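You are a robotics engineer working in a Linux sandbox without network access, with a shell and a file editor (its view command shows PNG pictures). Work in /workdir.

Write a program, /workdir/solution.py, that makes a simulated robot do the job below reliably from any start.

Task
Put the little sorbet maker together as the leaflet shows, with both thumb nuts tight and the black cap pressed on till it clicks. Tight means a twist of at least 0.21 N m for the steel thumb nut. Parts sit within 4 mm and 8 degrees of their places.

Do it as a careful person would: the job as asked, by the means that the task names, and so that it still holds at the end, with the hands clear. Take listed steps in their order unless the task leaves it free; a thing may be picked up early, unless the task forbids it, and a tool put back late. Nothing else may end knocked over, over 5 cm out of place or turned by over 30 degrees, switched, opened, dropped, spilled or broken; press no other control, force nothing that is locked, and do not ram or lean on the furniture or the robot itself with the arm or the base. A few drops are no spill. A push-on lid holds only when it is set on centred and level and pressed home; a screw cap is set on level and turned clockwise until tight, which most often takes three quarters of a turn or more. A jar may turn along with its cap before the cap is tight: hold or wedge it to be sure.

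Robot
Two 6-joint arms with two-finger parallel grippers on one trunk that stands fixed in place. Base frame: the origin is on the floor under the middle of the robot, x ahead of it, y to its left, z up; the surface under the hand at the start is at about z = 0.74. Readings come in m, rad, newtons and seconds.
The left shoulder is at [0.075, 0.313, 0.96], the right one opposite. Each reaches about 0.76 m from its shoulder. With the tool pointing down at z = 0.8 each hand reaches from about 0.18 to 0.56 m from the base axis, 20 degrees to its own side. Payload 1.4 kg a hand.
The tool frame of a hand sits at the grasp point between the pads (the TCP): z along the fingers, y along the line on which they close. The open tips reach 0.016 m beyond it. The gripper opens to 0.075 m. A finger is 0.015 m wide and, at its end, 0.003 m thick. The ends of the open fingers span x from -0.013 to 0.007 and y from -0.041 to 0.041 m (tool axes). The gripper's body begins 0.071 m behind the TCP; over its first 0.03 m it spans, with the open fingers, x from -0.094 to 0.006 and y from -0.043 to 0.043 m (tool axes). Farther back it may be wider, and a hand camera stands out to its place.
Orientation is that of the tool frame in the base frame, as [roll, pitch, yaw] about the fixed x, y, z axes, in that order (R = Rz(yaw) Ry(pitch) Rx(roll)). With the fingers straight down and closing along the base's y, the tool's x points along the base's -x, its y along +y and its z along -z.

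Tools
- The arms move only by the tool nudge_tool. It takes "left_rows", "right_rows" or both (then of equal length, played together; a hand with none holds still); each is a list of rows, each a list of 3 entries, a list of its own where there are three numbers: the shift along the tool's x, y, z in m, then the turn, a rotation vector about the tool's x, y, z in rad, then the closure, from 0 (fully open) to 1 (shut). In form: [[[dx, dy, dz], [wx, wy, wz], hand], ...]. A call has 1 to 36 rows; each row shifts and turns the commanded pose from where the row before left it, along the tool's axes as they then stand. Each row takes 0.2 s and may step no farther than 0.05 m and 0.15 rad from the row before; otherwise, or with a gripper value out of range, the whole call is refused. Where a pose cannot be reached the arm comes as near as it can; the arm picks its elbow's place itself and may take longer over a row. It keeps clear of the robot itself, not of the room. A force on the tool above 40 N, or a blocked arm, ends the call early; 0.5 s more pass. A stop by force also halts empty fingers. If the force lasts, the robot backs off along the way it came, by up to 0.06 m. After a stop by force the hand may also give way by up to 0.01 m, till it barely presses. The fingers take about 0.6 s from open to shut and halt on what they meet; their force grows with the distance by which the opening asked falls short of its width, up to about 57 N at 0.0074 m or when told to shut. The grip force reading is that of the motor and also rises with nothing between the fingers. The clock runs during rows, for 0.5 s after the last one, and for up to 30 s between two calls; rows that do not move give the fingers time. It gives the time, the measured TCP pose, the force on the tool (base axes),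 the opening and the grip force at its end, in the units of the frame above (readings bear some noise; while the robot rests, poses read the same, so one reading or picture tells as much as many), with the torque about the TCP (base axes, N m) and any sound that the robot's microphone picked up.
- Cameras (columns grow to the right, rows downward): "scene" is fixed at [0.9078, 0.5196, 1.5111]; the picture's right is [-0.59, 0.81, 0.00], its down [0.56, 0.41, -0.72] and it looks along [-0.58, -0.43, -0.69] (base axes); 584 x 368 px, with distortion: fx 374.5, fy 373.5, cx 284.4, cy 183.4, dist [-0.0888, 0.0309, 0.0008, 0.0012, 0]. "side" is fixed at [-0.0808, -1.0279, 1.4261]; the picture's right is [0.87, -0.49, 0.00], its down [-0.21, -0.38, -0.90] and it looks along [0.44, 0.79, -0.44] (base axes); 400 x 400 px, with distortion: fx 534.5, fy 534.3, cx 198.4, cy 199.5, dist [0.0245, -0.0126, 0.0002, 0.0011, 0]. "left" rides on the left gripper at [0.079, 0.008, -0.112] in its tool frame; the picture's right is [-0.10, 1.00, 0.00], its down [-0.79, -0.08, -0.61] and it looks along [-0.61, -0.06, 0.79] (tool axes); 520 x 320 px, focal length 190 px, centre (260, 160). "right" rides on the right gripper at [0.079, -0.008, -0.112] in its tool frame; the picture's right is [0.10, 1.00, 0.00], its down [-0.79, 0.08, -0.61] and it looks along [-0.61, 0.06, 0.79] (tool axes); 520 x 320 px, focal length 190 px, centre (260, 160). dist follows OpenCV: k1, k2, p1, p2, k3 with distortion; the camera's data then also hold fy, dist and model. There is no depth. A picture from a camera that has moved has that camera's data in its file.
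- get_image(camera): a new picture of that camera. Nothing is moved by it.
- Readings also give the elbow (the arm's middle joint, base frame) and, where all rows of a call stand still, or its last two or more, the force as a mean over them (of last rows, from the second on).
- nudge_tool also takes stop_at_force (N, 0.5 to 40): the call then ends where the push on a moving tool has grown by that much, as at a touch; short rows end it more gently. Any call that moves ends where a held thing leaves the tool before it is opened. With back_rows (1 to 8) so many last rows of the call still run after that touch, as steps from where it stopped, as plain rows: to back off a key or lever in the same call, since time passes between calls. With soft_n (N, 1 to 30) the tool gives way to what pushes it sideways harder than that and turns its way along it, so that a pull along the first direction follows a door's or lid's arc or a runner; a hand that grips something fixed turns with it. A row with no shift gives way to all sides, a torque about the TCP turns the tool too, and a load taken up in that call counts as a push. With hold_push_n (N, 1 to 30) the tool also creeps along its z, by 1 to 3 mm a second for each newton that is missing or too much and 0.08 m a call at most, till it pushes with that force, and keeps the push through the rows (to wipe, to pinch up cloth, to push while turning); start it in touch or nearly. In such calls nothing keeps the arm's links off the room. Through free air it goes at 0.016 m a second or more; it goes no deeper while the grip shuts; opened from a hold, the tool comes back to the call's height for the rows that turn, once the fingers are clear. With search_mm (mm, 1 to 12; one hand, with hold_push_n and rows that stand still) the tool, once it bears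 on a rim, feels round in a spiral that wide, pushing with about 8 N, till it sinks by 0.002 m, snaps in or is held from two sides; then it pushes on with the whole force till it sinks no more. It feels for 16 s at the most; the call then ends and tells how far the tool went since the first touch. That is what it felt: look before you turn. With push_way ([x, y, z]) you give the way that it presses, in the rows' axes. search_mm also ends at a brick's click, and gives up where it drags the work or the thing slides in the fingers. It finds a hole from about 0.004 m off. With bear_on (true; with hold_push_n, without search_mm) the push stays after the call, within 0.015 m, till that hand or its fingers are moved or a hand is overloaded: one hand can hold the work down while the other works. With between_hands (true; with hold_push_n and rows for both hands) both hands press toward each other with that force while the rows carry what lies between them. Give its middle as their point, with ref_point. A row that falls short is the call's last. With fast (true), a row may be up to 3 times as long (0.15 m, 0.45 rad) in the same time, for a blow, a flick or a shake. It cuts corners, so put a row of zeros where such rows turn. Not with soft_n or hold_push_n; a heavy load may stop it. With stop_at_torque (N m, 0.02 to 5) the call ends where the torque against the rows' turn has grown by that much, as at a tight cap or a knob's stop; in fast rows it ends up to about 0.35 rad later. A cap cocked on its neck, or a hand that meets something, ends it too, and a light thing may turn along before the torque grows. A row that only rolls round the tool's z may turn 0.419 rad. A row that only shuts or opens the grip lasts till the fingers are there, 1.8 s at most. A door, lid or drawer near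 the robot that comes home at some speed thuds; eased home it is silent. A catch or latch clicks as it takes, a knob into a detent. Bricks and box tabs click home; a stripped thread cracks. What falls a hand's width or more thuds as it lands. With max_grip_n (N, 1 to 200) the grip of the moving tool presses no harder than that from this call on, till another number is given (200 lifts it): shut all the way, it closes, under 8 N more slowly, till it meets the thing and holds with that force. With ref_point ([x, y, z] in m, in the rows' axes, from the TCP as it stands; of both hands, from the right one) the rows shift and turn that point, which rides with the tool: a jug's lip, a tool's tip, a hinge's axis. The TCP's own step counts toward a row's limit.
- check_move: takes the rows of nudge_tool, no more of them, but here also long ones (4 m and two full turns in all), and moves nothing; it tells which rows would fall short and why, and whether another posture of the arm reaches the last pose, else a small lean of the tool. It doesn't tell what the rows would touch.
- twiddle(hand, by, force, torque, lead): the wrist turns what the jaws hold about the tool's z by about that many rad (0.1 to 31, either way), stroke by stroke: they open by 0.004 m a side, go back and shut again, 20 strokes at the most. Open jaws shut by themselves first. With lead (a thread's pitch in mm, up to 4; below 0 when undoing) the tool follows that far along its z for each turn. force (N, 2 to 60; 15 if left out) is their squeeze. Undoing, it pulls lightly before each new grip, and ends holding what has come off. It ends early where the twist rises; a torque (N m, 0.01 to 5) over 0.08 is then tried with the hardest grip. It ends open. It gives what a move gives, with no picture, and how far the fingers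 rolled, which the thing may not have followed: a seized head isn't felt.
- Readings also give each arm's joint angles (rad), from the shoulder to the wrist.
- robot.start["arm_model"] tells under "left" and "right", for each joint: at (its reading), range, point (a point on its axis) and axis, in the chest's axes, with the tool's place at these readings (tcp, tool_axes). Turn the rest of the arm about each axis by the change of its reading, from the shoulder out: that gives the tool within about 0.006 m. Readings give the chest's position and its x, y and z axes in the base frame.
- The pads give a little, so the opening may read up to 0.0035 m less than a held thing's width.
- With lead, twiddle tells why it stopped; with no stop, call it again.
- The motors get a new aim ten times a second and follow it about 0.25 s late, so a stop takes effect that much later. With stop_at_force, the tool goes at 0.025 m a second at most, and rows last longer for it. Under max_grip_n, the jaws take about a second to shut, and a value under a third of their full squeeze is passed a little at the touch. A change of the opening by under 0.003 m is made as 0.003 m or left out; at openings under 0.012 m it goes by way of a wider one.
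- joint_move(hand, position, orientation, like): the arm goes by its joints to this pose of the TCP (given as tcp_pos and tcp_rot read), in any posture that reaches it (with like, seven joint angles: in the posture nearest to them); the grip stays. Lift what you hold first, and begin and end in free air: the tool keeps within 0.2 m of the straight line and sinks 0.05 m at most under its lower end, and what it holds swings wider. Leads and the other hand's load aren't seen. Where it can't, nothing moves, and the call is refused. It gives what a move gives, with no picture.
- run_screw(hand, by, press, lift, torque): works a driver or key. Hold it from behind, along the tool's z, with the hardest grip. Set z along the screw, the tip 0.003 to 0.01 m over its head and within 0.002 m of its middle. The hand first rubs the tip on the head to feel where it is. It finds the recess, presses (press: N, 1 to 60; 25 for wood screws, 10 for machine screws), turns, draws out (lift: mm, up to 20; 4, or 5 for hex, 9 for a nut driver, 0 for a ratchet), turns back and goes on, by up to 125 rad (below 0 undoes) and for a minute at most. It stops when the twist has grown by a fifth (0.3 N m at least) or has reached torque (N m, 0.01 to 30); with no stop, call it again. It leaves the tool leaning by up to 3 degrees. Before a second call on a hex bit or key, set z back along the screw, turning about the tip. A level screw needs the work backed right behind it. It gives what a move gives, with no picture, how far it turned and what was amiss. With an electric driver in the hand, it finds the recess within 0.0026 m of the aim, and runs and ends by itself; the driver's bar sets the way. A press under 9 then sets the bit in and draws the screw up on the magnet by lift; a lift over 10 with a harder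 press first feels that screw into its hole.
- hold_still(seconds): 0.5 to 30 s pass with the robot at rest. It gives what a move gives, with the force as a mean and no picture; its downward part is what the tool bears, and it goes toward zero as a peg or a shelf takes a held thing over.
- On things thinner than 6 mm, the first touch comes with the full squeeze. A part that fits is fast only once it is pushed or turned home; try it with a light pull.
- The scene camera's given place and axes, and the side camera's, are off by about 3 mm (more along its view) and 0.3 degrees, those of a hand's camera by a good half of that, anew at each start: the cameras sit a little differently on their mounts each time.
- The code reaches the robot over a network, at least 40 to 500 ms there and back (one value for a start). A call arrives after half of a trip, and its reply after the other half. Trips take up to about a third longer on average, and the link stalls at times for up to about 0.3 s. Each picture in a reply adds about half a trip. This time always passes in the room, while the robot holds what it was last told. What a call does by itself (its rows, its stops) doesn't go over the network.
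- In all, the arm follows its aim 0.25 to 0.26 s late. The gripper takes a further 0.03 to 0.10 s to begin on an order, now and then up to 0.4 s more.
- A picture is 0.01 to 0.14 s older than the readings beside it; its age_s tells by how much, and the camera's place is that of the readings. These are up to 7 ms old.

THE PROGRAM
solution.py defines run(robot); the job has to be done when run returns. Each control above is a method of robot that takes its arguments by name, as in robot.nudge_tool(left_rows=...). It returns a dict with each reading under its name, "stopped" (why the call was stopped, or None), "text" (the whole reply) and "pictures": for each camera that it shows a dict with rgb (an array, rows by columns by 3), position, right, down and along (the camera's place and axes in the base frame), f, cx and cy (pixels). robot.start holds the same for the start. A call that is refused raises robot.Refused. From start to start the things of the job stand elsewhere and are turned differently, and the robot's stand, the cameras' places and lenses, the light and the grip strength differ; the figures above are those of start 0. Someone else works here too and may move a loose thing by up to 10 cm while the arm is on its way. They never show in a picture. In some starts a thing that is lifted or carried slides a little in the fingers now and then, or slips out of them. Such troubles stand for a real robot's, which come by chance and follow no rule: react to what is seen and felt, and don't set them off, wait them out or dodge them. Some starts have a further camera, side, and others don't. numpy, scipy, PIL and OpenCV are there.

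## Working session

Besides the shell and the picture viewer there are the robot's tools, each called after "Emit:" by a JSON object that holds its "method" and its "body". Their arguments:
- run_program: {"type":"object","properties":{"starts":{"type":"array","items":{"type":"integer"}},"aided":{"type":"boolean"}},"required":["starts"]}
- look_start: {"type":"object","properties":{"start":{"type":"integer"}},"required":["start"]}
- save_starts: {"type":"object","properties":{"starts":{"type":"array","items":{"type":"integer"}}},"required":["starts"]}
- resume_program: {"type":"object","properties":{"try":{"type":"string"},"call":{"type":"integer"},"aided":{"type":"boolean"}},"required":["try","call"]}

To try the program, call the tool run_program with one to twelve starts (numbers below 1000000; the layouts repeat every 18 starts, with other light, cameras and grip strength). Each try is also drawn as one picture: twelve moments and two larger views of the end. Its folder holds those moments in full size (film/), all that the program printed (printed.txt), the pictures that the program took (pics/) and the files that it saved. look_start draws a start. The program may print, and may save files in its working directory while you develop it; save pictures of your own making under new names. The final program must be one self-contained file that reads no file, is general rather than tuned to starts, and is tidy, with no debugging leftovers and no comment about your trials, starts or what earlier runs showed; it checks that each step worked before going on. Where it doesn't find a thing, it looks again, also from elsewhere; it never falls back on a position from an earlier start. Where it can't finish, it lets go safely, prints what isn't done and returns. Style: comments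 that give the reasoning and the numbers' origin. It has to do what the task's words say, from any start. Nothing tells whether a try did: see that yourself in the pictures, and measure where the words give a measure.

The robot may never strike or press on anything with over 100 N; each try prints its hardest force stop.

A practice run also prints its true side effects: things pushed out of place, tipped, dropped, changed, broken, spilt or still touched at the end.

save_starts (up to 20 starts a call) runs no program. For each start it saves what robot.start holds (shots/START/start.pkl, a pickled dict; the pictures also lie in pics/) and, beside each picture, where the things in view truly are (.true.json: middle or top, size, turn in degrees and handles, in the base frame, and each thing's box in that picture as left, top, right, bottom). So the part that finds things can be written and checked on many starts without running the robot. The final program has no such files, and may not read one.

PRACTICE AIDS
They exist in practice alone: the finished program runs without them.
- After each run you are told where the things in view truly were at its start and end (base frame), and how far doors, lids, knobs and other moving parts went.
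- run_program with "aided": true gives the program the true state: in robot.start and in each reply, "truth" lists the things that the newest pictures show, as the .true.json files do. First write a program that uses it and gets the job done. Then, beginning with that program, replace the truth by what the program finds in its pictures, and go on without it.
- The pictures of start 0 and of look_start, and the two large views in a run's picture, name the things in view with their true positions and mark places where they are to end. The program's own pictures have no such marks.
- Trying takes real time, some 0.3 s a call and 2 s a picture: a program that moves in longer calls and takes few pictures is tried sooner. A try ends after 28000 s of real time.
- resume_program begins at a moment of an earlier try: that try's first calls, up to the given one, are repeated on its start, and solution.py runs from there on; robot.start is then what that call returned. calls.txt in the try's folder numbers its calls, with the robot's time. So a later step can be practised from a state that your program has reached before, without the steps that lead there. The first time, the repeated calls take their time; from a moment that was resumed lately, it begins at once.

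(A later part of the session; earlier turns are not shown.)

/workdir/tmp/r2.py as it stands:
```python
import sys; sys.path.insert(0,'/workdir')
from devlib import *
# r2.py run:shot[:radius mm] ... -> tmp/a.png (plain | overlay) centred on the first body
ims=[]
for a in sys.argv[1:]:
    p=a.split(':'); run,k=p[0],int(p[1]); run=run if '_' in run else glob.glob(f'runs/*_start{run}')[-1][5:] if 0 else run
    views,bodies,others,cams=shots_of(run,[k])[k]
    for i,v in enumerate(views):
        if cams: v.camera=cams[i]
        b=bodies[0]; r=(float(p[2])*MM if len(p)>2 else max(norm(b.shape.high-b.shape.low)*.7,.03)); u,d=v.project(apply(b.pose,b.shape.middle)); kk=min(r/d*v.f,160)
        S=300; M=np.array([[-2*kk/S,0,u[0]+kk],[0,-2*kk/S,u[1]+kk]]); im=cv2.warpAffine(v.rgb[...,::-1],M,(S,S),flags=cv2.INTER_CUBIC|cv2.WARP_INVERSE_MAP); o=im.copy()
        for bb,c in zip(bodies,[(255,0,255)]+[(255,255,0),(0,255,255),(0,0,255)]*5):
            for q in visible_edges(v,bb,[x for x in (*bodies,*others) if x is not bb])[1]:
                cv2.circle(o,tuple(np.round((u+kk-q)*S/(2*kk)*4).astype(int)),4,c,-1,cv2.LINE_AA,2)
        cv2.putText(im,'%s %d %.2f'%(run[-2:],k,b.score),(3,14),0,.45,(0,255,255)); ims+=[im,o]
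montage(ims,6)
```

View /workdir/tmp/a.png

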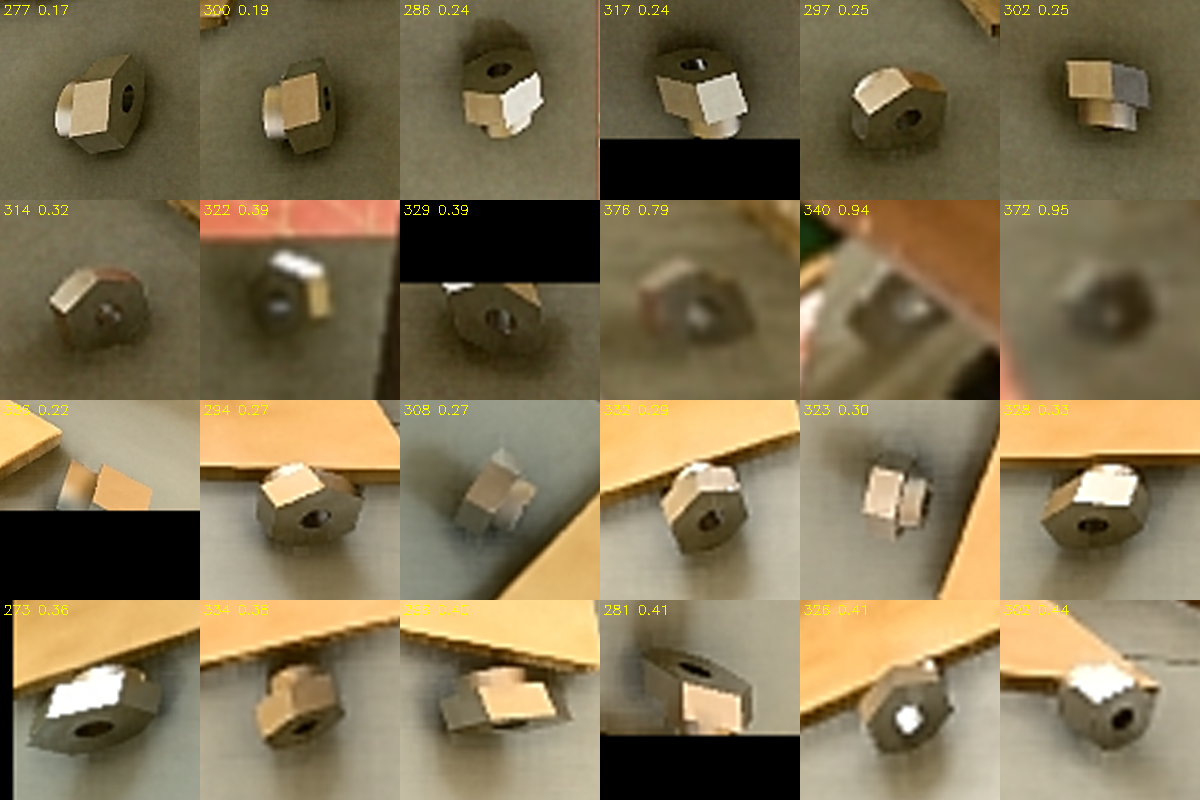

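```bash
cd /workdir && grep -n -i -e Trouble -e locate runs/022_start*/log.txt runs/023_start*/log.txt runs/019_start*/log.txt | cut -c1-170; ls runs/022_start45 runs/023_start54
```

```text
runs/022_start37/log.txt:322:Trouble: the hand has come off a nut (stopped in row 27 (left hand): the held thing left the tool; the commanded pose is now the measured one
runs/022_start37/log.txt:509:Trouble: a nut does not get tight t 1397.1
runs/022_start37/log.txt:542:Trouble: the hand has come off a nut (stopped in row 19 (right hand): the held thing left the tool; the commanded pose is now the measured on
runs/022_start37/log.txt:561:Trouble: the hand has come off a nut (stopped in row 17 (right hand): the held thing left the tool; the commanded pose is now the measured on
runs/022_start37/log.txt:575:Trouble: the right arm cannot reach where it has to go t 1552.9
runs/022_start37/log.txt:624:Trouble: a nut does not get tight t 1751.0
runs/022_start37/log.txt:688:Trouble: the left arm cannot reach where it has to go t 1848.0
runs/022_start41/log.txt:521:Trouble: a nut does not get tight t 1164.4
runs/022_start41/log.txt:607:Trouble: the left arm cannot reach where it has to go t 1297.7
runs/022_start41/log.txt:665:[93]Trouble: the cap is not where it was t 1378.6
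runs/022_start41/log.txt:666:  locate cap 0.02 [39.1, -55.7, 1.7, -23.9, 15.1, 0.0] 0.8576641712625384
runs/022_start43/log.txt:206:[45]Trouble: the nut is not where it was t 417.6
runs/022_start43/log.txt:256:  locate nut 0.02 [-0.5, -0.4, 1.7, 14.7, -37.1, 1.0] 0.6928855437612675
runs/022_start43/log.txt:437:Trouble: the nut does not go in t 936.2
runs/022_start43/log.txt:564:Trouble: the nut does not go in t 1138.7
runs/022_start43/log.txt:693:Trouble: the nut does not go in t 1333.6
runs/022_start43/log.txt:839:Trouble: the nut does not go in t 1557.1
runs/022_start43/log.txt:982:Trouble: the nut does not go in t 1777.7
runs/022_start43/log.txt:1153:Trouble: the hand has come off a nut (stopped in row 25 (right hand): the held thing left the tool; the commanded pose is now the measured o
runs/022_start43/log.txt:1165:[172]Trouble: the nut is not where it was t 2203.3
runs/022_start43/log.txt:1166:  locate nut 0.02 [2.9, -1.5, 1.9, 8.0, -188.7, 322.1] 0.5839705913946763
runs/022_start43/log.txt:1167:[173]  locate nut 0.13 [1.1, -0.7, 0.9, 21.7, -26.3, -427.9] 0.6257442053725064
runs/022_start43/log.txt:1178:Trouble: the hand has come off a nut (stopped in row 16 (right hand): the held thing left the tool; the commanded pose is now the measured o
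runs/022_start45/log.txt:187:Trouble: the left arm did not get where it was sent (stopped in row 7 (left hand): the held thing left the tool; the commanded pose is now th
runs/022_start45/log.txt:189:  locate nut 0.02 [106.9, -27.5, -159.7, 1235.3, 1102.5, -1090.3] 0.45665213781495984
runs/022_start45/log.txt:190:[45]  locate nut 0.13 [-47.5, 122.7, -164.9, -2884.5, 1163.1, -7.3] 0.7386321502184974
runs/022_start48/log.txt:445:Trouble: the fingers closed to 45 mm on a nut t 1152.8
runs/022_start48/log.txt:453:  locate nut 0.02 [-5.9, -6.1, 1.2, -68.2, -23.2, 72.6] 0.527232993963931
runs/022_start48/log.txt:454:[69]  locate nut 0.13 [-3.8, 0.3, 7.5, 155.2, -24.0, -259.6] 0.4087129454120836
runs/022_start48/log.txt:455:[70]  locate nut 0.17 [-1.4, -3.8, 2.6, -14.2, -24.5, -500.9] 0.6980007323351819
runs/022_start48/log.txt:468:Trouble: the hand has come off a nut (stopped in row 11 (right hand): the held thing left the tool; the commanded pose is now the measured on
runs/022_start48/log.txt:554:[91]Trouble: the cap is not where it was t 1437.2
runs/022_start48/log.txt:555:  locate cap 0.02 [19.1, -71.2, -1.6, 1.9, -3.4, -0.0] 0.7275254113102289
runs/022_start50/log.txt:313:Trouble: the nut does not go in t 638.1
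runs/022_start50/log.txt:565:Trouble: the hand has come off a nut (stopped in row 24 (right hand): the held thing left the tool; the commanded pose is now the measured on
runs/022_start50/log.txt:580:Trouble: the hand has come off a nut (stopped in row 24 (right hand): the held thing left the tool; the commanded pose is now the measured on
runs/022_start50/log.txt:597:Trouble: the hand has come off a nut (stopped in row 29 (right hand): the held thing left the tool; the commanded pose is now the measured on
runs/022_start50/log.txt:614:Trouble: the hand has come off a nut (stopped in row 32 (right hand): the held thing left the tool; the commanded pose is now the measured on
runs/023_start54/log.txt:298:[55]Trouble: the nut is not where it was t 671.6
runs/023_start54/log.txt:299:  locate nut 0.02 [-69.3, 76.9, 7.4, -839.0, 57.2, 2136.6] 0.43739779423702874
runs/023_start54/log.txt:300:[56]  locate nut 0.13 [-18.7, 147.5, 7.1, 613.0, -17.7, 3019.5] 0.44172030709094245
runs/023_start54/log.txt:301:[57]  locate nut 0.17 [-109.1, -248.8, -9.8, -1653.3, -125.2, 2664.4] 0.41715386699798174
runs/023_start54/log.txt:302:[58]  locate nut 1.0 [141.2, -905.9, 3.5, 1356.0, 1066.0, -1868.6] 0.5120299267510448
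runs/023_start54/log.txt:303:[59]  locate nut 1.0 [11.0, 91.5, 0.0, 1799.6, 268.7, -2497.4] 0.38528256253050064
runs/023_start58/log.txt:201:[43]Trouble: the left arm cannot reach where it has to go t 487.0
runs/023_start65/log.txt:155:Trouble: the left arm did not get where it was sent (stopped in row 5 (left hand): the held thing left the tool; the commanded pose is now th
runs/023_start65/log.txt:157:  locate bridge 0.02 [-12.2, 7.9, -182.5, 53.8, 105.2, -161.1] 0.6953386154200939
runs/023_start67/log.txt:262:  locate nut 0.02 [-72.4, -110.2, -2.1, -715.5, 205.3, 2238.7] 0.320400223237076
runs/023_start67/log.txt:263:[53]  locate nut 0.13 [185.3, 182.9, -9.0, -22.3, -12.7, -14.7] 0.40794371969477966
runs/023_start67/log.txt:264:[54]  locate nut 0.17 [180.9, 13.7, 6.6, -1423.6, 767.1, 1280.9] 0.4075563421275836
runs/023_start67/log.txt:265:[55]  locate nut 1.0 [45.7, 678.6, 7.3, -2335.8, -502.1, 1764.3] 0.4617167171418583
runs/023_start67/log.txt:266:[56]  locate nut 1.0 [27.2, 645.9, 9.0, -130.4, 1518.5, -165.0] 0.4312587185849649
runs/023_start69/log.txt:21:  locate can 0.02 [1.3, 2.3, -0.6, 10.9, 2.0, 0.0] 0.6012192924614347
runs/023_start69/log.txt:167:Trouble: the lid does not go in t 477.4
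runs/023_start69/log.txt:180:Trouble: the right arm was stopped in row 7 (right hand): the held thing left the tool; the commanded pose is now the measured one t 525.1
runs/023_start69/log.txt:182:  locate lid 0.02 [7.7, -1.1, -38.9, -20.9, -15.5, 0.9] 0.796723346927406
runs/023_start69/log.txt:251:Trouble: the lid does not go in t 707.3
runs/023_start69/log.txt:324:Trouble: the lid does not go in t 896.5
runs/019_start19/log.txt:158:Trouble: the left arm did not get where it was sent (stopped in row 5 (left hand): the held thing left the tool; the commanded pose is now th
runs/019_start19/log.txt:160:  locate bridge 0.02 [2.7, 4.3, -32.6, 10.4, 5.3, 80.3] 0.7641251610317834
runs/019_start19/log.txt:225:[62]Trouble: the pail is not where it was t 494.8
runs/019_start19/log.txt:228:  locate pail 0.02 [-1.4, 0.4, 0.0, 10.1, 7.5, -12.7] 0.5417540717179838
runs/019_start19/log.txt:230:Trouble: the right arm did not get where it was sent (stopped in row 32 (right hand): the held thing left the tool; the commanded pose is now
runs/019_start19/log.txt:356:Trouble: the nut does not sit right t 905.4
runs/019_start19/log.txt:357:  locate nut 0.02 [0.8, 3.9, -6.3, -64.2, 17.7, -51.4] 0.7335157198290918
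runs/019_start19/log.txt:374:[84]Trouble: the left arm did not get where it was sent (None) t 978.5
runs/019_start19/log.txt:389:    raise Trouble(f"the {arm.side} arm did not get where it was sent ({stopped})")
runs/019_start19/log.txt:390:<run_path>.Trouble: the left arm did not get where it was sent (stopped in row 23 (left hand): the held thing left the tool; the commanded po
runs/019_start23/log.txt:360:Trouble: the left arm cannot reach where it has to go t 670.7
runs/019_start23/log.txt:364:[71]Trouble: the nut is not where it was t 699.3
runs/019_start23/log.txt:590:Trouble: the left arm was stopped in row 4 (left hand): the arm was blocked; the commanded pose is now the measured one t 1221.9
runs/019_start23/log.txt:635:Trouble: the right arm was stopped in row 4 (right hand): the arm was blocked; the commanded pose is now the measured one t 1277.4
runs/019_start23/log.txt:679:Trouble: the right arm was stopped in row 4 (right hand): the arm was blocked; the commanded pose is now the measured one t 1328.6
runs/019_start23/log.txt:692:[116]Trouble: the cap is not where it was t 1348.9
runs/019_start23/log.txt:700:  locate cap 0.02 [78.0, 38.3, -180.0, 1547.4, -411.3, -1166.6] 0.3427340107091806
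runs/019_start23/log.txt:710:  locate cap 0.13 [-153.5, 199.3, -183.9, -472.1, 2293.6, 1465.3] 0.33137367626698133
runs/019_start23/log.txt:722:  locate cap 0.17 [-150.0, 201.9, -182.3, -448.6, 2277.0, 1478.8] 0.3394821948975456
runs/019_start23/log.txt:743:  locate cap 1.0 [-6.2, 2.4, 1.7, 96.2, 88.6, -5.0] 0.6826822298788846
runs/019_start23/log.txt:750:[122]Trouble: the pail is not where it was t 1605.2
runs/019_start23/log.txt:760:  locate pail 0.02 [0.6, 1.4, 0.7, 0.0, 1.8, 32.0] 0.4693259709154207
runs/019_start23/log.txt:770:  locate pail 0.13 [-0.7, 0.5, -0.1, 2.1, 3.6, -2.0] 0.4966893935221188
runs/019_start23/log.txt:779:  locate pail 0.17 [-1.1, 1.1, 0.2, 1.9, 5.9, 5.9] 0.5009407197289948
runs/019_start23/log.txt:814:Trouble: the right arm was stopped in row 4 (right hand): the arm was blocked; the commanded pose is now the measured one t 1771.5
runs/019_start23/log.txt:857:Trouble: the right arm was stopped in row 4 (right hand): the arm was blocked; the commanded pose is now the measured one t 1825.1
runs/019_start23/log.txt:895:Trouble: the right arm was stopped in row 4 (right hand): the arm was blocked; the commanded pose is now the measured one t 1876.7
runs/019_start25/log.txt:102:Trouble: the dasher does not go in t 303.1
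runs/019_start25/log.txt:543:[92]Trouble: the pail is not where it was t 1362.1
runs/019_start25/log.txt:544:  locate pail 0.02 [-1.2, -0.9, -0.3, 6.3, 3.6, -7.3] 0.5270521857699582
runs/019_start25/log.txt:569:[98]Trouble: the pail is not where it was t 1430.2
runs/019_start25/log.txt:570:Trouble: the right arm did not get where it was sent (None) t 1439.2
runs/019_start25/log.txt:571:Trouble: the right arm did not get where it was sent (None) t 1444.1
runs/019_start25/log.txt:575:Trouble: the right arm did not get where it was sent (stopped in row 8 (right hand): the force on the tool passed its limit at 40 N (the read
runs/019_start25/log.txt:580:Trouble: the right arm did not get where it was sent (None) t 1456.7
runs/019_start25/log.txt:585:Trouble: the right arm did not get where it was sent (None) t 1461.6
runs/019_start25/log.txt:590:Trouble: the right arm did not get where it was sent (None) t 1466.4
runs/019_start25/log.txt:607:    raise Trouble(f"the {arm.side} arm did not get where it was sent ({stopped})")
runs/019_start25/log.txt:608:<run_path>.Trouble: the right arm did not get where it was sent (None)
runs/019_start27/log.txt:28:[3]Trouble: the can is not where it was t 142.1
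runs/019_start27/log.txt:29:  locate can 0.02 [-35.9, -49.3, 0.3, 2.3, 3.5, 48.9] 0.7743252373004353
runs/019_start27/log.txt:488:Trouble: the nut does not sit right t 1235.8
runs/019_start27/log.txt:489:  locate nut 0.02 [-2.4, -0.3, -3.0, 26.1, 8.1, 163.3] 0.8691459512775326
runs/019_start27/log.txt:551:[94]Trouble: the pail is not where it was t 1370.8
runs/019_start27/log.txt:553:  locate pail 0.02 [-0.0, -0.5, -0.6, 1.9, 6.5, -3.9] 0.5283707710776685
runs/019_start27/log.txt:672:Trouble: the cap has not clicked t 1564.6
runs/019_start27/log.txt:678:[124]Trouble: the cap is not where it was t 1584.9
runs/019_start27/log.txt:679:  locate cap 0.02 [-60.2, 102.7, -202.4, 39.9, 363.5, -1415.3] 0.3393621340574551
runs/019_start27/log.txt:680:[125]  locate cap 0.13 [-90.6, 5.4, -190.1, -988.6, 957.6, -1155.7] 0.18063996042002636
runs/019_start27/log.txt:681:[126]  locate cap 0.17 [-71.4, 44.7, -208.6, 224.2, 49.4, -1456.6] 0.21858330355341257
runs/019_start27/log.txt:682:[127]  locate cap 1.0 [-74.7, 20.3, -188.2, -2011.8, 466.2, 2141.1] 0.19694651025385615
runs/019_start27/log.txt:683:[128]  locate cap 1.0 [-67.6, -47.9, -195.8, -866.3, 527.9, -775.8] 0.28398797709736306
runs/019_start28/log.txt:337:Trouble: the nut does not sit right t 798.2
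runs/019_start28/log.txt:454:Trouble: the nut does not go in t 991.5
runs/019_start28/log.txt:574:Trouble: the nut does not go in t 1211.9
runs/019_start28/log.txt:690:Trouble: the nut does not go in t 1421.2
runs/019_start28/log.txt:799:Trouble: the nut does not go in t 1629.1
runs/019_start30/log.txt:90:Trouble: the dasher does not sit right t 233.6
runs/019_start30/log.txt:91:  locate dasher 0.02 [-13.4, 30.1, -6.9, 107.0, 64.9, 76.5] 0.5449802113974617
runs/019_start30/log.txt:128:Trouble: the dasher does not go in t 350.9
runs/022_start45:
calls.txt
film
film.png
log.pks
log.txt
pics
printed.txt
shots.pks
solution.py
state_0can.pkl
state_1dasher.pkl
state_2lid.pkl
state_3bridge.pkl
state_4nut.pkl
state_survey.pkl

runs/023_start54:
calls.txt
film
film.png
log.pks
log.txt
pics
printed.txt
shots.pks
solution.py
state_0can.pkl
state_1dasher.pkl
state_2lid.pkl
state_3bridge.pkl
state_4nut.pkl
state_survey.pkl
```

```bash
cd /workdir && cat src/a_math.py src/b_kin.py; cat dev.py
```

```text
import contextlib
import copy
import dataclasses
import functools
import itertools

import cv2
import numpy as np
from scipy import sparse
from scipy.ndimage import maximum_filter1d
from scipy.sparse.csgraph import connected_components
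from scipy.spatial import ConvexHull
from scipy.spatial.transform import Rotation

# ----------------------------------------------------------------------------
# Geometry helpers. A pose is a 4x4 matrix; most helpers also take stacks.
# ----------------------------------------------------------------------------
EX, EY, EZ = np.eye(3)
DEG = np.pi / 180
MM = 0.001


def unit(v):
    return v / np.maximum(np.linalg.norm(v, axis=-1, keepdims=True), 1e-12)


def norm(v):
    return np.linalg.norm(v, axis=-1)


def wrap(angle, period=2 * np.pi):
    return (angle + period / 2) % period - period / 2


def shift(*xyz):
    """Pose that shifts by a vector, or by x, y, z."""
    v = np.asarray(xyz[0] if len(xyz) == 1 else xyz, float)
    T = np.broadcast_to(np.eye(4), v.shape[:-1] + (4, 4)).copy()
    T[..., :3, 3] = v
    return T


def spin(axis, angle):
    """Pose that turns about the coordinate axis 0, 1 or 2."""
    angle = np.asarray(angle, float)
    T = np.broadcast_to(np.eye(4), angle.shape + (4, 4)).copy()
    i, j = (axis + 1) % 3, (axis + 2) % 3
    T[..., i, i] = T[..., j, j] = np.cos(angle)
    T[..., j, i] = np.sin(angle)
    T[..., i, j] = -np.sin(angle)
    return T


def make_pose(position, R):
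    T = shift(position)
    T[..., :3, :3] = R
    return T


def inv(T):
    R = np.swapaxes(T[..., :3, :3], -1, -2)
    return make_pose(-(R @ T[..., :3, 3:])[..., 0], R)


def apply(T, points):
    return points @ np.swapaxes(T[..., :3, :3], -1, -2) + (T[..., None, :3, 3] if T.ndim > 2 else T[:3, 3])


def moved(T, step):
    """T shifted by step[:3] and turned about its own origin by step[3:] (base axes)."""
    return make_pose(T[:3, 3] + step[:3], Rotation.from_rotvec(step[3:]).as_matrix() @ T[:3, :3])


def difference(A, B):
    """The step for which moved(B, step) is A."""
    return np.r_[A[:3, 3] - B[:3, 3], Rotation.from_matrix(A[:3, :3] @ B[:3, :3].T).as_rotvec()]


def carried(lever):
    """How a step of a pose shifts and turns another that is fixed to it, lever away (6x6)."""
    return np.block([[np.eye(3), np.cross(np.eye(3), lever).T], [np.zeros((3, 3)), np.eye(3)]])


def heading(T):
    """Turn about the vertical of a pose that stands about upright."""
    return np.arctan2(T[1, 0] - T[0, 1], T[0, 0] + T[1, 1])


def tilt(T):
    return np.arccos(np.clip(T[2, 2], -1, 1))


def upright(position, yaw=0.0):
    return shift(position) @ spin(2, yaw)


def line(A, B, step=0.01, turn=0.05):
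    """Poses on the straight way from A (left out) to B."""
    d = difference(B, A)
    n = max(1, int(np.ceil(max(norm(d[:3]) / step, norm(d[3:]) / turn))))
    return np.array([moved(A, d * i / n) for i in range(1, n + 1)])


def grid(reach, step):
    """Points round zero, as far as reach (one number for each axis) and step apart."""
    axes = [np.arange(-(r // step), r // step + 1) * step for r in np.asarray(reach) + 1e-9]
    return np.stack(np.meshgrid(*axes), -1).reshape(-1, len(axes))


def ramp(count, rise):
    """count shares that go from 0 to 1 in the first rise steps, and back in the last."""
    return np.minimum(np.minimum(range(count), range(count)[::-1]) / rise, 1)


class Trouble(Exception):
    """A step did not work; the text says what was seen or felt."""


class DeadEnd(Exception):
    """As Trouble, where trying again would not help."""


# ----------------------------------------------------------------------------
# Kinematics. Lengths and ranges are those of robot.start["arm_model"]. Both
# arms use the same joint signs here: swing, shoulder, elbow, wrist pitch, wrist
# yaw and roll, all zero with the upper arm upright and the tool pointing ahead.
# ----------------------------------------------------------------------------
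SHOULDER = {"left": np.array([0.06, 0.3, 0.96]), "right": np.array([0.06, -0.3, 0.96])}
LINKS = np.array([[0, 0, 0], [0.02, 0, 0], [0, 0, 0.264], [0.245, 0, 0.06], [0.074, 0, 0], [0, 0, 0]])
JOINT_AXES = [2, 1, 1, 1, 2, 0]
FLANGE_TO_TCP = shift(0.1663, 0, -0.044) @ spin(1, np.pi / 2)
# The elbow's lower end is where the arm is almost straight, not its stop.
Q_MIN = np.array([-2.0, -1.53, -1.15, -1.535, -1.535, -2.059])
Q_MAX = np.array([2.0, 2.05, 1.48, 1.535, 1.535, 2.059])
# Rough masses of the links after the shoulder (kg), only to shape the sag.
LINK_MASS = np.array([1.47, 0.98, 0.47, 0.40, 0.70])
GRAVITY = -9.81 * EZ
NO_LOAD = np.zeros(4)       # a load is its centre in the tool frame and its mass


def joint_frames(side, q):
    """The frames after each joint and, last, the TCP's: shape (..., 7, 4, 4)."""
    T, frames = shift(SHOULDER[side]), []
    for j in range(6):
        T = T @ shift(LINKS[j]) @ spin(JOINT_AXES[j], q[..., j])
        frames.append(T)
    return np.stack(frames + [T @ FLANGE_TO_TCP], -3)


def forward(side, q):
    return joint_frames(side, q)[..., 6, :, :]


def jacobian(frames, point):
    """Shift of a point on the hand and turn of the hand for each joint (6x6)."""
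    axes = frames[range(6), :3, JOINT_AXES]
    return np.vstack([np.cross(axes, point - frames[:6, :3, 3]).T, axes.T])


def inverse(side, T):
    """Joint angles with the elbow up; NaN where the pose is too far away."""
    F = T @ inv(FLANGE_TO_TCP)
    wrist = F[..., :3, 3] - SHOULDER[side]
    swing = np.arctan2(wrist[..., 1], wrist[..., 0])
    R = spin(2, -swing) @ F
    pitch = wrap(np.arctan2(-R[..., 2, 0], R[..., 0, 0]) - 1.2) + 1.2
    yaw = np.arcsin(np.clip(R[..., 1, 0], -1, 1))
    roll = np.arctan2(-R[..., 1, 2], R[..., 1, 1])
    x = np.hypot(wrist[..., 0], wrist[..., 1]) - LINKS[1, 0] - LINKS[4, 0] * np.cos(pitch)
    z = wrist[..., 2] + LINKS[4, 0] * np.sin(pitch)
    upper, fore = LINKS[2, 2], norm(LINKS[3])
    with np.errstate(invalid="ignore"):
        bend = np.arccos((x * x + z * z - upper ** 2 - fore ** 2) / (2 * upper * fore))
    shoulder = np.arctan2(x, z) - np.arctan2(fore * np.sin(bend), upper + fore * np.cos(bend))
    elbow = bend - np.arctan2(LINKS[3, 0], LINKS[3, 2])
    return np.stack([swing, shoulder, elbow, pitch - shoulder - elbow, yaw, roll], -1)


def joint_room(q):
    """Distance to the nearest joint limit (rad); below zero out of reach."""
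    return np.nan_to_num(np.minimum(q - Q_MIN, Q_MAX - q), nan=-1).min(-1)


def gravity_torque(frames):
    """Torque of the links' weight on each joint."""
    origins = frames[..., :3, 3]
    hand = apply(frames[..., 6, :, :], np.array([[-0.04, 0, -0.09]]))
    centres = np.concatenate([(origins[..., 1:5, :] + origins[..., 2:6, :]) / 2, hand], -2)
    torques = []
    for j, first in enumerate([0, 0, 1, 2, 3, 4]):
        moment = LINK_MASS[first:] @ (centres[..., first:, :] - origins[..., j, None, :])
        torques.append((frames[..., j, :3, JOINT_AXES[j]] * np.cross(moment, GRAVITY)).sum(-1))
    return np.stack(torques, -1)

import glob
for _f in sorted(glob.glob('/workdir/src/*.py')): exec(compile(open(_f).read(),_f,'exec'))
import pickle,sys,time,json
np.set_printoptions(precision=4, suppress=True, linewidth=170)
```

```bash
cd /workdir && sed -n 60,200p runs/023_start69/log.txt | sed -e 's/; the commanded pose is now the measured one//' -e 's/\.0\([],]\)/\1/g' -e 's/, / /g' | cut -c1-150
```

```text
  sighted pail [-0 -0.7 -0.3 0.2 2 4.2] 0.71 360
[11]  reconsider [0.7 -0.7 -0.6 -3.3 8 -0.1] 0.68 [1.4 -0.3 -0.9 -1.2 6.5 8.8] 0.68 380
  measured can [1.2 -0.6 -1.1 -4.4 8.5 -0] 0.66 379 [-1 -0.3 14.6 3.1 12.5 -531.3] 
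  measured pail [-0.2 -0.1 -0 -1.8 2.4 -1.1] 0.68 929 ([486.7 11.6 739.1] 2.9 [-0.6 -0.1 -1.6 0.9 -1.8 -0.6]) 
[12]  adopt? [-1 -0.3 0.6 6.2 11.1 -7.7]
== checkpoint 0can call 98 t 241.5 real 517
dasher right 0.2 width 12.0 pitch 60 60 sweep 0 t 241.5
  sighted dasher [-1.2 -0 0.2 -2.3 0.7 -0.3] 0.63 480
[13]  sighted dasher [-0.2 -0.1 -0.2 0.8 1.5 40.1] 0.54 99
[14]  sighted dasher [-0.1 -0.1 -0.1 -2.1 1.8 -39.8] 0.61 588
[15]   arrive [-0.7 -0.3 0.7 -1.7 3.6 -2.8] [-0.1 -2.8 0 3.8 -3.6 2.5] [-0.1 1.7 -2.1 3 1.1 1.5]
  at pick [-0.3 0.9 0.1] [0.3 -0.9 -0.1 -1.8 3.6 -2.7]
  closed [-1.8 0.1 -0.6 -0.9 -0.5 -1.1] 0.011 52.0
  lifted [-0.6 -0.3 -4.2 3.9 3.8 1.8] 0.011 [-1.2 2.3 -3.7]
      T 111 dasher [0.387 -0.092 1.057] -100.0 20 [0.948 1.167]
  sighted pail [1 0.9 -0.3 -0.9 2.8 -6.9] 0.63 261
[16]  observer options 60 [-0.01  0.56 -0.12  1.03 -0.55 -0.57] [-124 211.5 141] 1.2
      T 115 dasher [0.478 0.015 1.006] -101.0 0 [0.908 1.104]
  sighted pail [-10 -10 0 0 0 0] 0.0 0
[17]  reconsider [0.2 -0.2 0.4 -5.2 1.6 7.4] 0.7 [0.2 -0.1 0.3 -3.3 3.4 7.8] 0.69 895
  measured dasher [0.2 -0.3 0.4 -5.9 0.5 6.4] 0.7 894 [3.9 1.7 169 -0.9 0.3 13.6] 
  measured pail [-0.4 -1 0.7 -0.2 0.1 0.5] 0.67 538 ([487.8 11.8 739.5] 0.3 [0.1 0.5 -1.1 -0.1 -4.9 -2.1]) 
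  measured can [0.3 -0.6 0.7 -0.9 0.8 0.5] 0.56 112 [-0.4 -0.9 13.9 0.4 0.9 -531.3] 
[18]   arrive [0.8 1.7 -2.6 0.4 7.2 0.8] [-0.2 12 -13 8.7 5 4.2] [0.1 2 -1.7 2.7 0.5 1.9]
  sink can 135.0 -6.8
  seat [3.4 1.4 1.9 10.9 -8.6 -7.6] [1.9 2.4 2.5]
      T 122 dasher [0.482 0.013 0.856] -103.0 0 [0.758 0.954]
  sighted pail [-0.1 -0.2 -0.1 1.7 3 5.2] 0.61 377
[19]  reconsider [0.4 0.5 -0.9 -4.7 1.6 1.7] 0.58 [0.9 -0.3 -1.5 -8.8 3.7 13.5] 0.58 223
  measured dasher [0.9 0.4 -1.3 -3.8 5.6 6.5] 0.57 223 [3 -3.7 18.7 -3.2 -6.7 -6] 
  measured pail [-0.1 0.1 0 1 1.7 -0.2] 0.67 953 ([487.9 11.4 739.5] 1.9 [-0.5 -1.4 -0.5 -1.1 -3.5 1.2]) 
  measured can [0.6 0.5 -0.1 0.4 2.4 -0.1] 0.59 233 [-0.4 -0.9 13.9 0.4 0.9 -531.2] 
[20]  adopt? [3 -3.7 0.7 -3.2 -6.7 -6]
== checkpoint 1dasher call 123 t 304.4 real 614
lid right 2.2 width 28.0 pitch 42 42 sweep 0 t 304.4
  sighted lid [-0.8 0.2 0.4 0.1 -0.5 0] 0.79 67
[21]  sighted pail [-2.7 -1 0.6 -3.6 1.7 -3.2] 0.63 400
[22]  sighted lid [1 -0.2 0.4 0.5 -0.4 -0] 0.89 108
[23]  sighted lid [-0.1 0 0.1 0.5 -0.6 -0] 0.88 173
[24]   arrive [0.9 -1.1 -0.7 -0.8 -1.3 1.3] [-2.4 4.7 -6.3 3.5 -0.4 -4.9] [0.7 0.2 0.7 0.1 0.3 2]
  at pick [-2.5 0.8 -1.9] [-1 0.2 -0.8 1.7 -4.3 -5.9]
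  closed [1 2.9 -0.5 2.7 -6.9 -6.4] 0.0267 52.3
  lifted [-3.5 0 -1.6 12.2 18.4 -6.5] 0.0267 [0.6 0.7 -4.2]
      T 139 lid [0.439 -0.037 0.994] -79.0 10 [0.969 1.018]
  sighted pail [1.9 1.5 -0.5 1.7 -1.3 0.4] 0.71 244
[25]  observer options 60 [-0.12  0.53 -0.75  1.26 -0.24  0.98] [-6.6 333.4 252.2] 1.2
      T 143 lid [0.48 0.011 0.981] -79.0 0 [0.968 0.995]
  sighted pail [-0.5 0.1 -0.4 1.5 -0.7 -4] 0.61 194
[26]  reconsider [-0.2 -0.1 -0 -5.6 -7.3 -0.1] 0.82 [-0.2 -0.1 -0 -5.6 -7.3 -0.1] 0.82 156
  measured lid [-0.2 -0.2 0.1 -4.8 -5.9 -0.1] 0.8 156 [-0.6 -1.6 230.1 2.5 -18 -3137.6] 
  measured pail [-0 -0.1 0.3 0.8 -0.1 -0.2] 0.67 633 ([486.7 11.9 739.4] 0.8 [-0.3 0.5 -0.8 -1.2 -1 -2.3]) 
  measured can [-0 -0.3 0.4 1.2 -0.2 -0.2] 0.53 91 [-1.2 -0.4 14.1 0.1 -0.4 -531.3] 
  measured dasher [0.1 -0.3 0.3 0.9 -0 -1.5] 0.52 54 [2.8 -3.9 18 0.1 -0.1 -7.4] 
[27]   arrive [0.3 0 2.8 8.3 -8 -1.1] [-0.2 -8.2 6.1 -8.8 -1.4 1] [0.3 1 1.1 0.3 1.1 1.1]
  sink dasher 189.0 -6.7
  sink dasher 178.0 0.4
  rubbed [-1.7 -4.3 -2 -8.1 10.8 -2.4]
  sink dasher 178.0 -3.7
  sink dasher 178.0 -8.3
  sink dasher 158.0 -3.0
  sink dasher 158.0 -7.0
   arrive [0.5 1.4 1.5 4.9 -6.3 -0.1] [1.3 0.1 -3.8 -3.1 -2.2 1.4] [0.4 1.8 0.5 1.2 1.3 1]
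      T 155 dasher [0.48 0.012 0.856] -113.0 0 [0.758 0.954]
      T 155 lid [0.479 0.012 0.906] -80.0 1 [0.892 0.92]
  sighted pail [0.2 -0 -0.4 3.7 -5 6.1] 0.67 464
[28]      T 156 lid [0.479 0.012 0.905] -80.0 1 [0.891 0.919]
  reconsider [-0 0.2 0.6 1.6 -0.5 0] 0.77 [-0 0.2 0.6 0.4 -1.8 -0] 0.77 176
  measured lid [-0 0.1 0.8 0.8 3 0] 0.73 178 [0.8 -1.2 155.8 -9.7 0.4 3134.8] 
  measured pail [0.1 0.1 -0 1.2 -2.1 -0.1] 0.66 841 ([486.5 11.6 739] 2.4 [-1.7 -0.3 -0.7 -1.4 0.3 0.4]) 
  measured can [0.3 0.2 -0.1 0.9 -1.9 -0.1] 0.52 42 [-0.8 -0.5 13.9 0.1 0.3 -531.4] 
  measured dasher [-0.3 -0.4 -0 1.3 -2.3 -0.2] 0.41 85 [2.4 -3.4 18 -0.1 -0.2 -6.2] 
[29]    trim [[0.4 0.6]] [6.9]
  dip can 135.0 [[0.8 -0.1 -3.1]] [-3.5 -5.9 -0.7]
  dip can 135.0 [[1.5 0 -3.4]] [0.7 -1.1 0.5]
  rubbed [-1.3 0.7 -2.4 -0.7 9.8 5.3]
  sink can 135.0 -3.0
  sink can 135.0 -3.5
  seat [0.5 0.5 3.2 -3.2 -10.3 3] [-4.1 -6.2 0.4]
      T 164 can [0.477 0.013 0.821] -29.0 0 [0.754 0.889]
      T 164 dasher [0.477 0.013 0.856] -110.0 0 [0.758 0.954]
      T 164 lid [0.478 0.013 0.896] -79.0 0 [0.882 0.909]
  sighted pail [0.9 -0.4 -0.6 3.3 -3.2 -1.1] 0.66 495
[30]  reconsider [0 0.1 0.1 -1.9 0.7 -0] 0.79 [0 0.1 0.1 -1.9 0.7 -0] 0.79 165
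  measured lid [-0.1 -0 0.1 0.7 1.4 0] 0.78 166 [1.1 0 145.6 -0.4 -15.5 -3135.8] 
  measured pail [0.1 0.2 -0 1.3 -1.9 -0.3] 0.66 886 ([486.9 10.9 738.4] 2.3 [-1.3 -0.7 -0.7 -1.5 -0.1 0.4]) 
  measured dasher [0 -0.5 -0 1.5 -1.9 -1.2] 0.27 98 [2.4 -3.8 18 0.1 -0.2 -6.9] 
[31]  rubbed [0.4 -0.3 4.2 -2.9 -6.6 1.2]
  seat [0.7 0.9 4.4 1 -15.5 0.6] [2.5 4.1 2]
  lifted [-0.3 0.7 5.1 -0.1 -12.9 -1.3] 0.0267 [-2.4 -3.8 -3.1]
  observer options 60 [ 0.12  0.77 -0.69  1.16 -0.95 -1.53] [19.6 229.2 289.3] 1.1
      T 172 can [0.478 0.013 0.821] -30.0 0 [0.754 0.889]
      T 172 dasher [0.476 0.012 0.856] -111.0 0 [0.758 0.954]
      T 172 lid [0.478 0.012 0.982] -80.0 0 [0.968 0.996]
  sighted pail [0.4 0.8 -0.4 0.7 -1.3 -1.9] 0.58 190
[32]  reconsider [0 0.2 -0.9 1.7 3.2 0] 0.72 [0.1 0.2 -1.2 1 2 -0] 0.77 194
  measured lid [0 0 -0.9 3.5 2.2 0.1] 0.68 194 [0.2 0.1 231.5 12.8 -17.9 -3139.8] 
  measured pail [-0 0 0.5 1 -0.2 -1] 0.63 609 ([487 11.5 738.5] 1 [-0.9 0.9 -0.8 -1.6 -1.9 0.4]) 
  measured can [-0 -0 0.5 1.1 -0.2 -1] 0.55 123 [-1 -0.3 14 0.1 -0.1 -531.3] 
  measured dasher [-0.6 -0 0.5 1 -0.5 4.1] 0.29 63 [2.8 -3.1 18 -0.2 -0.1 -0.9] 
[33]   arrive [0.5 0.9 0.7 7 -1.3 0.1] [-0.4 -0.1 -3.5 -2.7 3.3 0.1] [0.2 1.8 0.9 1.5 1.5 0.9]
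  sink dasher 189.0 2.7
  rubbed [-2 -1.4 -1.9 -8 12 2.3]
  sink dasher 189.0 -5.6
  sink dasher 178.0 3.1
  rubbed [-0.1 -1.4 2.8 -2.7 -4.1 0.7]
  sink dasher 178.0 2.2
  lifted [0.9 -1.3 -0.4 -15.6 -5.3 -0.1] 0.0267 [1 -0.4 -2.6]
Trouble: the lid does not go in t 477.4
  set down [419.5 -300 740] 0 0
      T 194 dasher [0.478 0.013 0.856] -112.0 0 [0.758 0.954]
      T 194 lid [0.411 -0.298 0.753] 21.0 0 [0.74 0.767]
  sighted lid [-0.1 2.2 0.8 1 -0.4 0] 0.88 115
[34]lid right 1.9 width 28.0 pitch 42 42 sweep 0 t 507.1
  sighted lid [-0.2 -0.1 0.2 0.2 -0 -0] 0.81 86
[35]  sighted lid [0.5 -0.6 0.2 1.3 -0.7 0] 0.88 112
[36]  sighted lid [-0.1 0.1 0.1 1.3 -0.6 -0] 0.86 199
[37]   arrive [1.3 0.4 0.3 -0.8 -4.6 -0.4] [2.1 -0.8 -0.2 -5.5 1.6 3] [0.2 1 0.7 1.7 0.4 1.4]
  at pick [-0.9 -0.6 -0.3] [0.9 0.6 0.3 2 -1.8 3.7]
  closed [-0.1 -0.8 -0.7 1.4 -2.3 5.6] 0.0267 52.3
   >> 524.2 stopped in row 7 (right hand): the held thing left the tool ['stopped in row 7 (right hand): the held thing left the tool; the commanded p
Trouble: the right arm was stopped in row 7 (right hand): the held thing left the tool t 525.1
      T 212 lid [0.416 -0.296 0.753] 18.0 0 [0.74 0.767]
  locate lid 0.02 [7.7 -1.1 -38.9 -20.9 -15.5 0.9] 0.796723346927406
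[38]lid right 2.0 width 28.0 pitch 42 42 sweep 0 t 576.5
  sighted lid [-0.4 -0.1 0.2 0.2 -0.1 -0] 0.8 87
[39]  sighted lid [0.5 0 0.2 0.8 -0.5 -0] 0.89 112
[40]  sighted lid [-0 0 0.1 0.9 -0.5 0] 0.86 199
[41]   arrive [1.4 -1.2 0.1 -8.9 -2.1 -4.6] [0.1 -4.6 1.1 -7 -6.5 7.3] [0.1 0.6 0.2 1.3 0.8 0.9]
  at pick [-1 0.8 -1.3] [0.5 0.1 -0.8 -0.4 -4.6 0.8]
  closed [-1 0.8 -2.1 4.2 -9.8 4.7] 0.0264 51.8
  lifted [-4.6 4.6 -1.2 18.7 15.2 0.4] 0.0264 [1 -1.2 -3.8]
      T 233 lid [0.442 -0.039 0.997] -92.0 9 [0.973 1.021]
  sighted pail [0.3 0.7 0.3 1.3 -1.2 4.6] 0.71 238
[42]  observer options 60 [ 0.1   0.57 -0.27  0.99 -0.89 -1.59] [-12.5 210 263] 1.1
      T 237 lid [0.479 0.012 0.979] -92.0 0 [0.965 0.993]
  sighted pail [-0.3 0.1 -0.4 0.9 -1.9 -4.4] 0.6 206
[43]  reconsider [1 -0.3 0.1 -3.1 -4.9 0] 0.8 [1.2 -0.4 0.1 -3.4 -5.3 0] 0.79 185
  measured lid [1 -0.6 0.2 -4.4 -3.8 0] 0.78 185 [0.5 -0.9 227.5 -23.3 -15.5 -3133.2] 
  measured pail [-0.2 -0.4 1.2 1.2 -0.7 0.2] 0.63 577 ([486.5 11.6 739.5] 1.4 [-0.4 1.4 -0.7 -1.6 -1 0.1]) 
  measured can [-0.2 -0.4 1.2 1.2 -0.8 0.2] 0.53 116 [-1 -0.3 14 -0.1 -0.1 -531.3] 
  measured dasher [-0.7 -0.1 1.1 1.1 -0.7 -4.2] 0.38 69 [3.2 -3.1 18 -0.1 0.1 -10.5] 
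```

```bash
cd /workdir && head -58 runs/023_start69/log.txt | sed -e 's/\.0\([],]\)/\1/g' -e 's/, / /g' | cut -c1-150; cat tmp/zerr.py; python3 tmp/r2.py 023_start69:31:70 023_start69:29:70 023_start69:27:70
```

```text
      T 6 pail [0.478 0.012 0.838] -102.0 0 [0.74 0.937]
      T 6 can [0.579 -0.185 0.807] -85.0 0 [0.74 0.875]
      T 6 dasher [0.569 -0.322 0.838] -31.0 0 [0.74 0.936]
      T 6 lid [0.436 -0.215 0.753] 25.0 0 [0.74 0.767]
      T 6 bridge [0.561 0.273 0.762] -82.0 4 [0.748 0.776]
      T 6 crank [0.385 0.252 0.769] -92.0 9 [0.73 0.809]
      T 6 nut [0.384 0.172 0.749] 11.0 0 [0.74 0.758]
      T 6 nut [0.627 -0.055 0.749] 151.0 0 [0.74 0.758]
      T 6 cap [0.434 0.247 0.75] -77.0 0 [0.74 0.76]
bench [0.6245 0.2771 0.7404] 0 0 0.62
pail [0.4868 0.012  0.7394] 78 0 0.65
can [ 0.587  -0.1858  0.7396] -1 0 0.43
lid [ 0.4447 -0.2153  0.7404] 2 0 0.74
dasher [ 0.5771 -0.3227  0.7401] 149 0 0.57
bridge [0.5706 0.2727 0.7551] 98 4 0.81
crank [0.3958 0.289  0.7415] -92 9 0.64
cap [0.4442 0.2476 0.7408] 0 0 0.65
nut [0.3929 0.1721 0.7408] 41 0 0.69
nut [ 0.4426 -0.2155  0.7482] 18 0 0.56
== checkpoint survey call 54 t 113.5 real 342
  locate can 0.02 [1.3 2.3 -0.6 10.9 2 0] 0.6012192924614347
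[0]can right 0.3 width 2.0 pitch 30 30 sweep 0 t 164.9
  sighted can [-0.2 -0.9 -0 0.3 1.1 -0.1] 0.62 178
[1]  sighted pail [0 -0.6 0.4 -3.1 -1.2 -13.6] 0.7 198
[2]  sighted dasher [-10 -10 0 0 0 0] 0.0 0
[3]  sighted can [-0 0.1 0.4 0.5 1.3 -0.1] 0.6 245
[4]  sighted can [-0.3 0 0 0.3 2.1 -0] 0.62 424
[5]   arrive [-0.4 -0.6 0.3 4.8 -4 -2] [-1.8 -8.1 14.4 -11.5 2.9 1.8] [-0.5 -0.8 0.4 -1.7 0.4 -0.5]
  at pick [-0 0.4 -1.3] [0 -0.4 1.3 5.2 -6 -0.8]
  closed [-0.5 -0.7 0 6.2 3 3.5] 0.0046 52.3
  lifted [-1 1.6 -2.8 0.9 3.9 8] 0.0046 [-7.1 -2.1 -5.3]
      T 71 can [0.486 0.019 1.031] -34.0 11 [0.954 1.108]
  sighted pail [0.7 0.7 0 0 -0.1 16.3] 0.62 61
[6]  observer options 60 [-0.12  0.31  0.78  0.16 -0.68 -1.69] [-165.8 123.4 215.3] 1.0
      T 75 can [0.478 0.015 0.977] -33.0 2 [0.908 1.046]
  sighted pail [1.1 -0.1 -0.1 0.1 -0.1 -0] 0.73 80
[7]  reconsider [1.8 -0.1 1.4 -9.7 -20.8 -0.2] 0.51 [2.9 3.1 1 -9.2 -9.5 -0.1] 0.49 263
  measured can [1.9 -0.2 1.4 -9.4 -21.2 -0.2] 0.51 266 [3 -0.9 169.6 -25.7 -8.4 -518] 
  measured pail [-0.3 -0.3 0.1 0.4 -0.1 4.4] 0.65 618 ([487.5 11.3 739.8] 0.4 [0.9 0.5 -0.9 2.2 -2.8 -4.5]) 
[8]   arrive [0.5 0.6 4 8.5 -11.4 -1] [0.5 -12.6 9.1 -11 -0.9 1.3] [-0.6 0.5 -0.9 -0 -0.4 0.2]
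      T 79 can [0.48 0.012 0.846] -33.0 1 [0.777 0.915]
  sighted pail [-1 0.7 -0.3 -4.4 3.1 5.5] 0.61 297
[9]  reconsider [-0.3 -0.5 0.4 -9.1 -6.3 -0.2] 0.68 [-1.1 -1.5 0.7 -19.3 5.7 0.2] 0.67 292
  measured can [-0.6 0.1 0.1 -6.2 3.9 0] 0.62 292 [1 -1.9 39.1 -6.4 -8.6 -529.6] 
  measured pail [-0.2 -0.2 -0 -2.8 2 -0.3] 0.62 840 ([486.6 12.2 739.4] 3.5 [-0.4 1 -1.2 0.3 -2.4 -1.9]) 
[10]    trim [[-0.5 -1.4]] [9.1]
    trim [[0.1 1.7]] [11.5]
    trim [[2.2 2.4]] [12.4]
    trim [[0.7 -1.7]] [11.3]
    trim [[1 0]] [11.2]
    trim [[-1.2 -1.5]] [10.5]
    trim [[-0.6 -1.8]] [10.8]
    trim [[0.7 0.8]] [11.7]
    trim [[1.9 0.7]] [12.3]
  dip pail 30.0 [[0.5 2.7 0]] [-1.5 -0.9 -1.1]
  rubbed [-1.4 -2.8 -5.1 -4.4 10.8 -3.6]
  sink pail 30.0 -7.0
  seat [-0.9 -1 1.3 -4.1 0.2 -4.6] [1.2 1 2.6]
import re,sys,glob,numpy as np
# estimated foot height of the held part over the pail vs truth
for f in sorted(glob.glob(f'runs/{sys.argv[1]}_*/log.txt')):
    T={}; o=[]; cur=None; first=False
    for l in open(f):
        l=re.sub(r'^\[\d+\]','',l)
        m=re.match(r'(\w+) (left|right) \S+ width \S+ pitch (\S+) (\S+)',l)
        if m: cur=m[1]; o.append('| %s %s%s:'%(m[1],m[2][0],m[3]))
        m=re.search(r' T \d+ (\w+) \[(.*?)\] (\S+) (\S+) \[(.*?),',l)
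        if m and float(m[5])>.76 and not (m[1]=='nut' and abs(float(m[5])-.923)<.0015): T[m[1]]=float(m[5])*1e3-740
        if 'reconsider' in l: first=True
        m=re.search(r'measured (\w+) \[.*?\] \S+ \S+ \[(.*?)\]',l)
        if m and first:
            first=False
            if m[1] in T: o.append('%.1f'%(float(m[2].split(',')[2])-T[m[1]]))
    print(f[5:16],re.sub(r'\| \w+ \w+: (?=\|)','',' '.join(o)+' |'))
```

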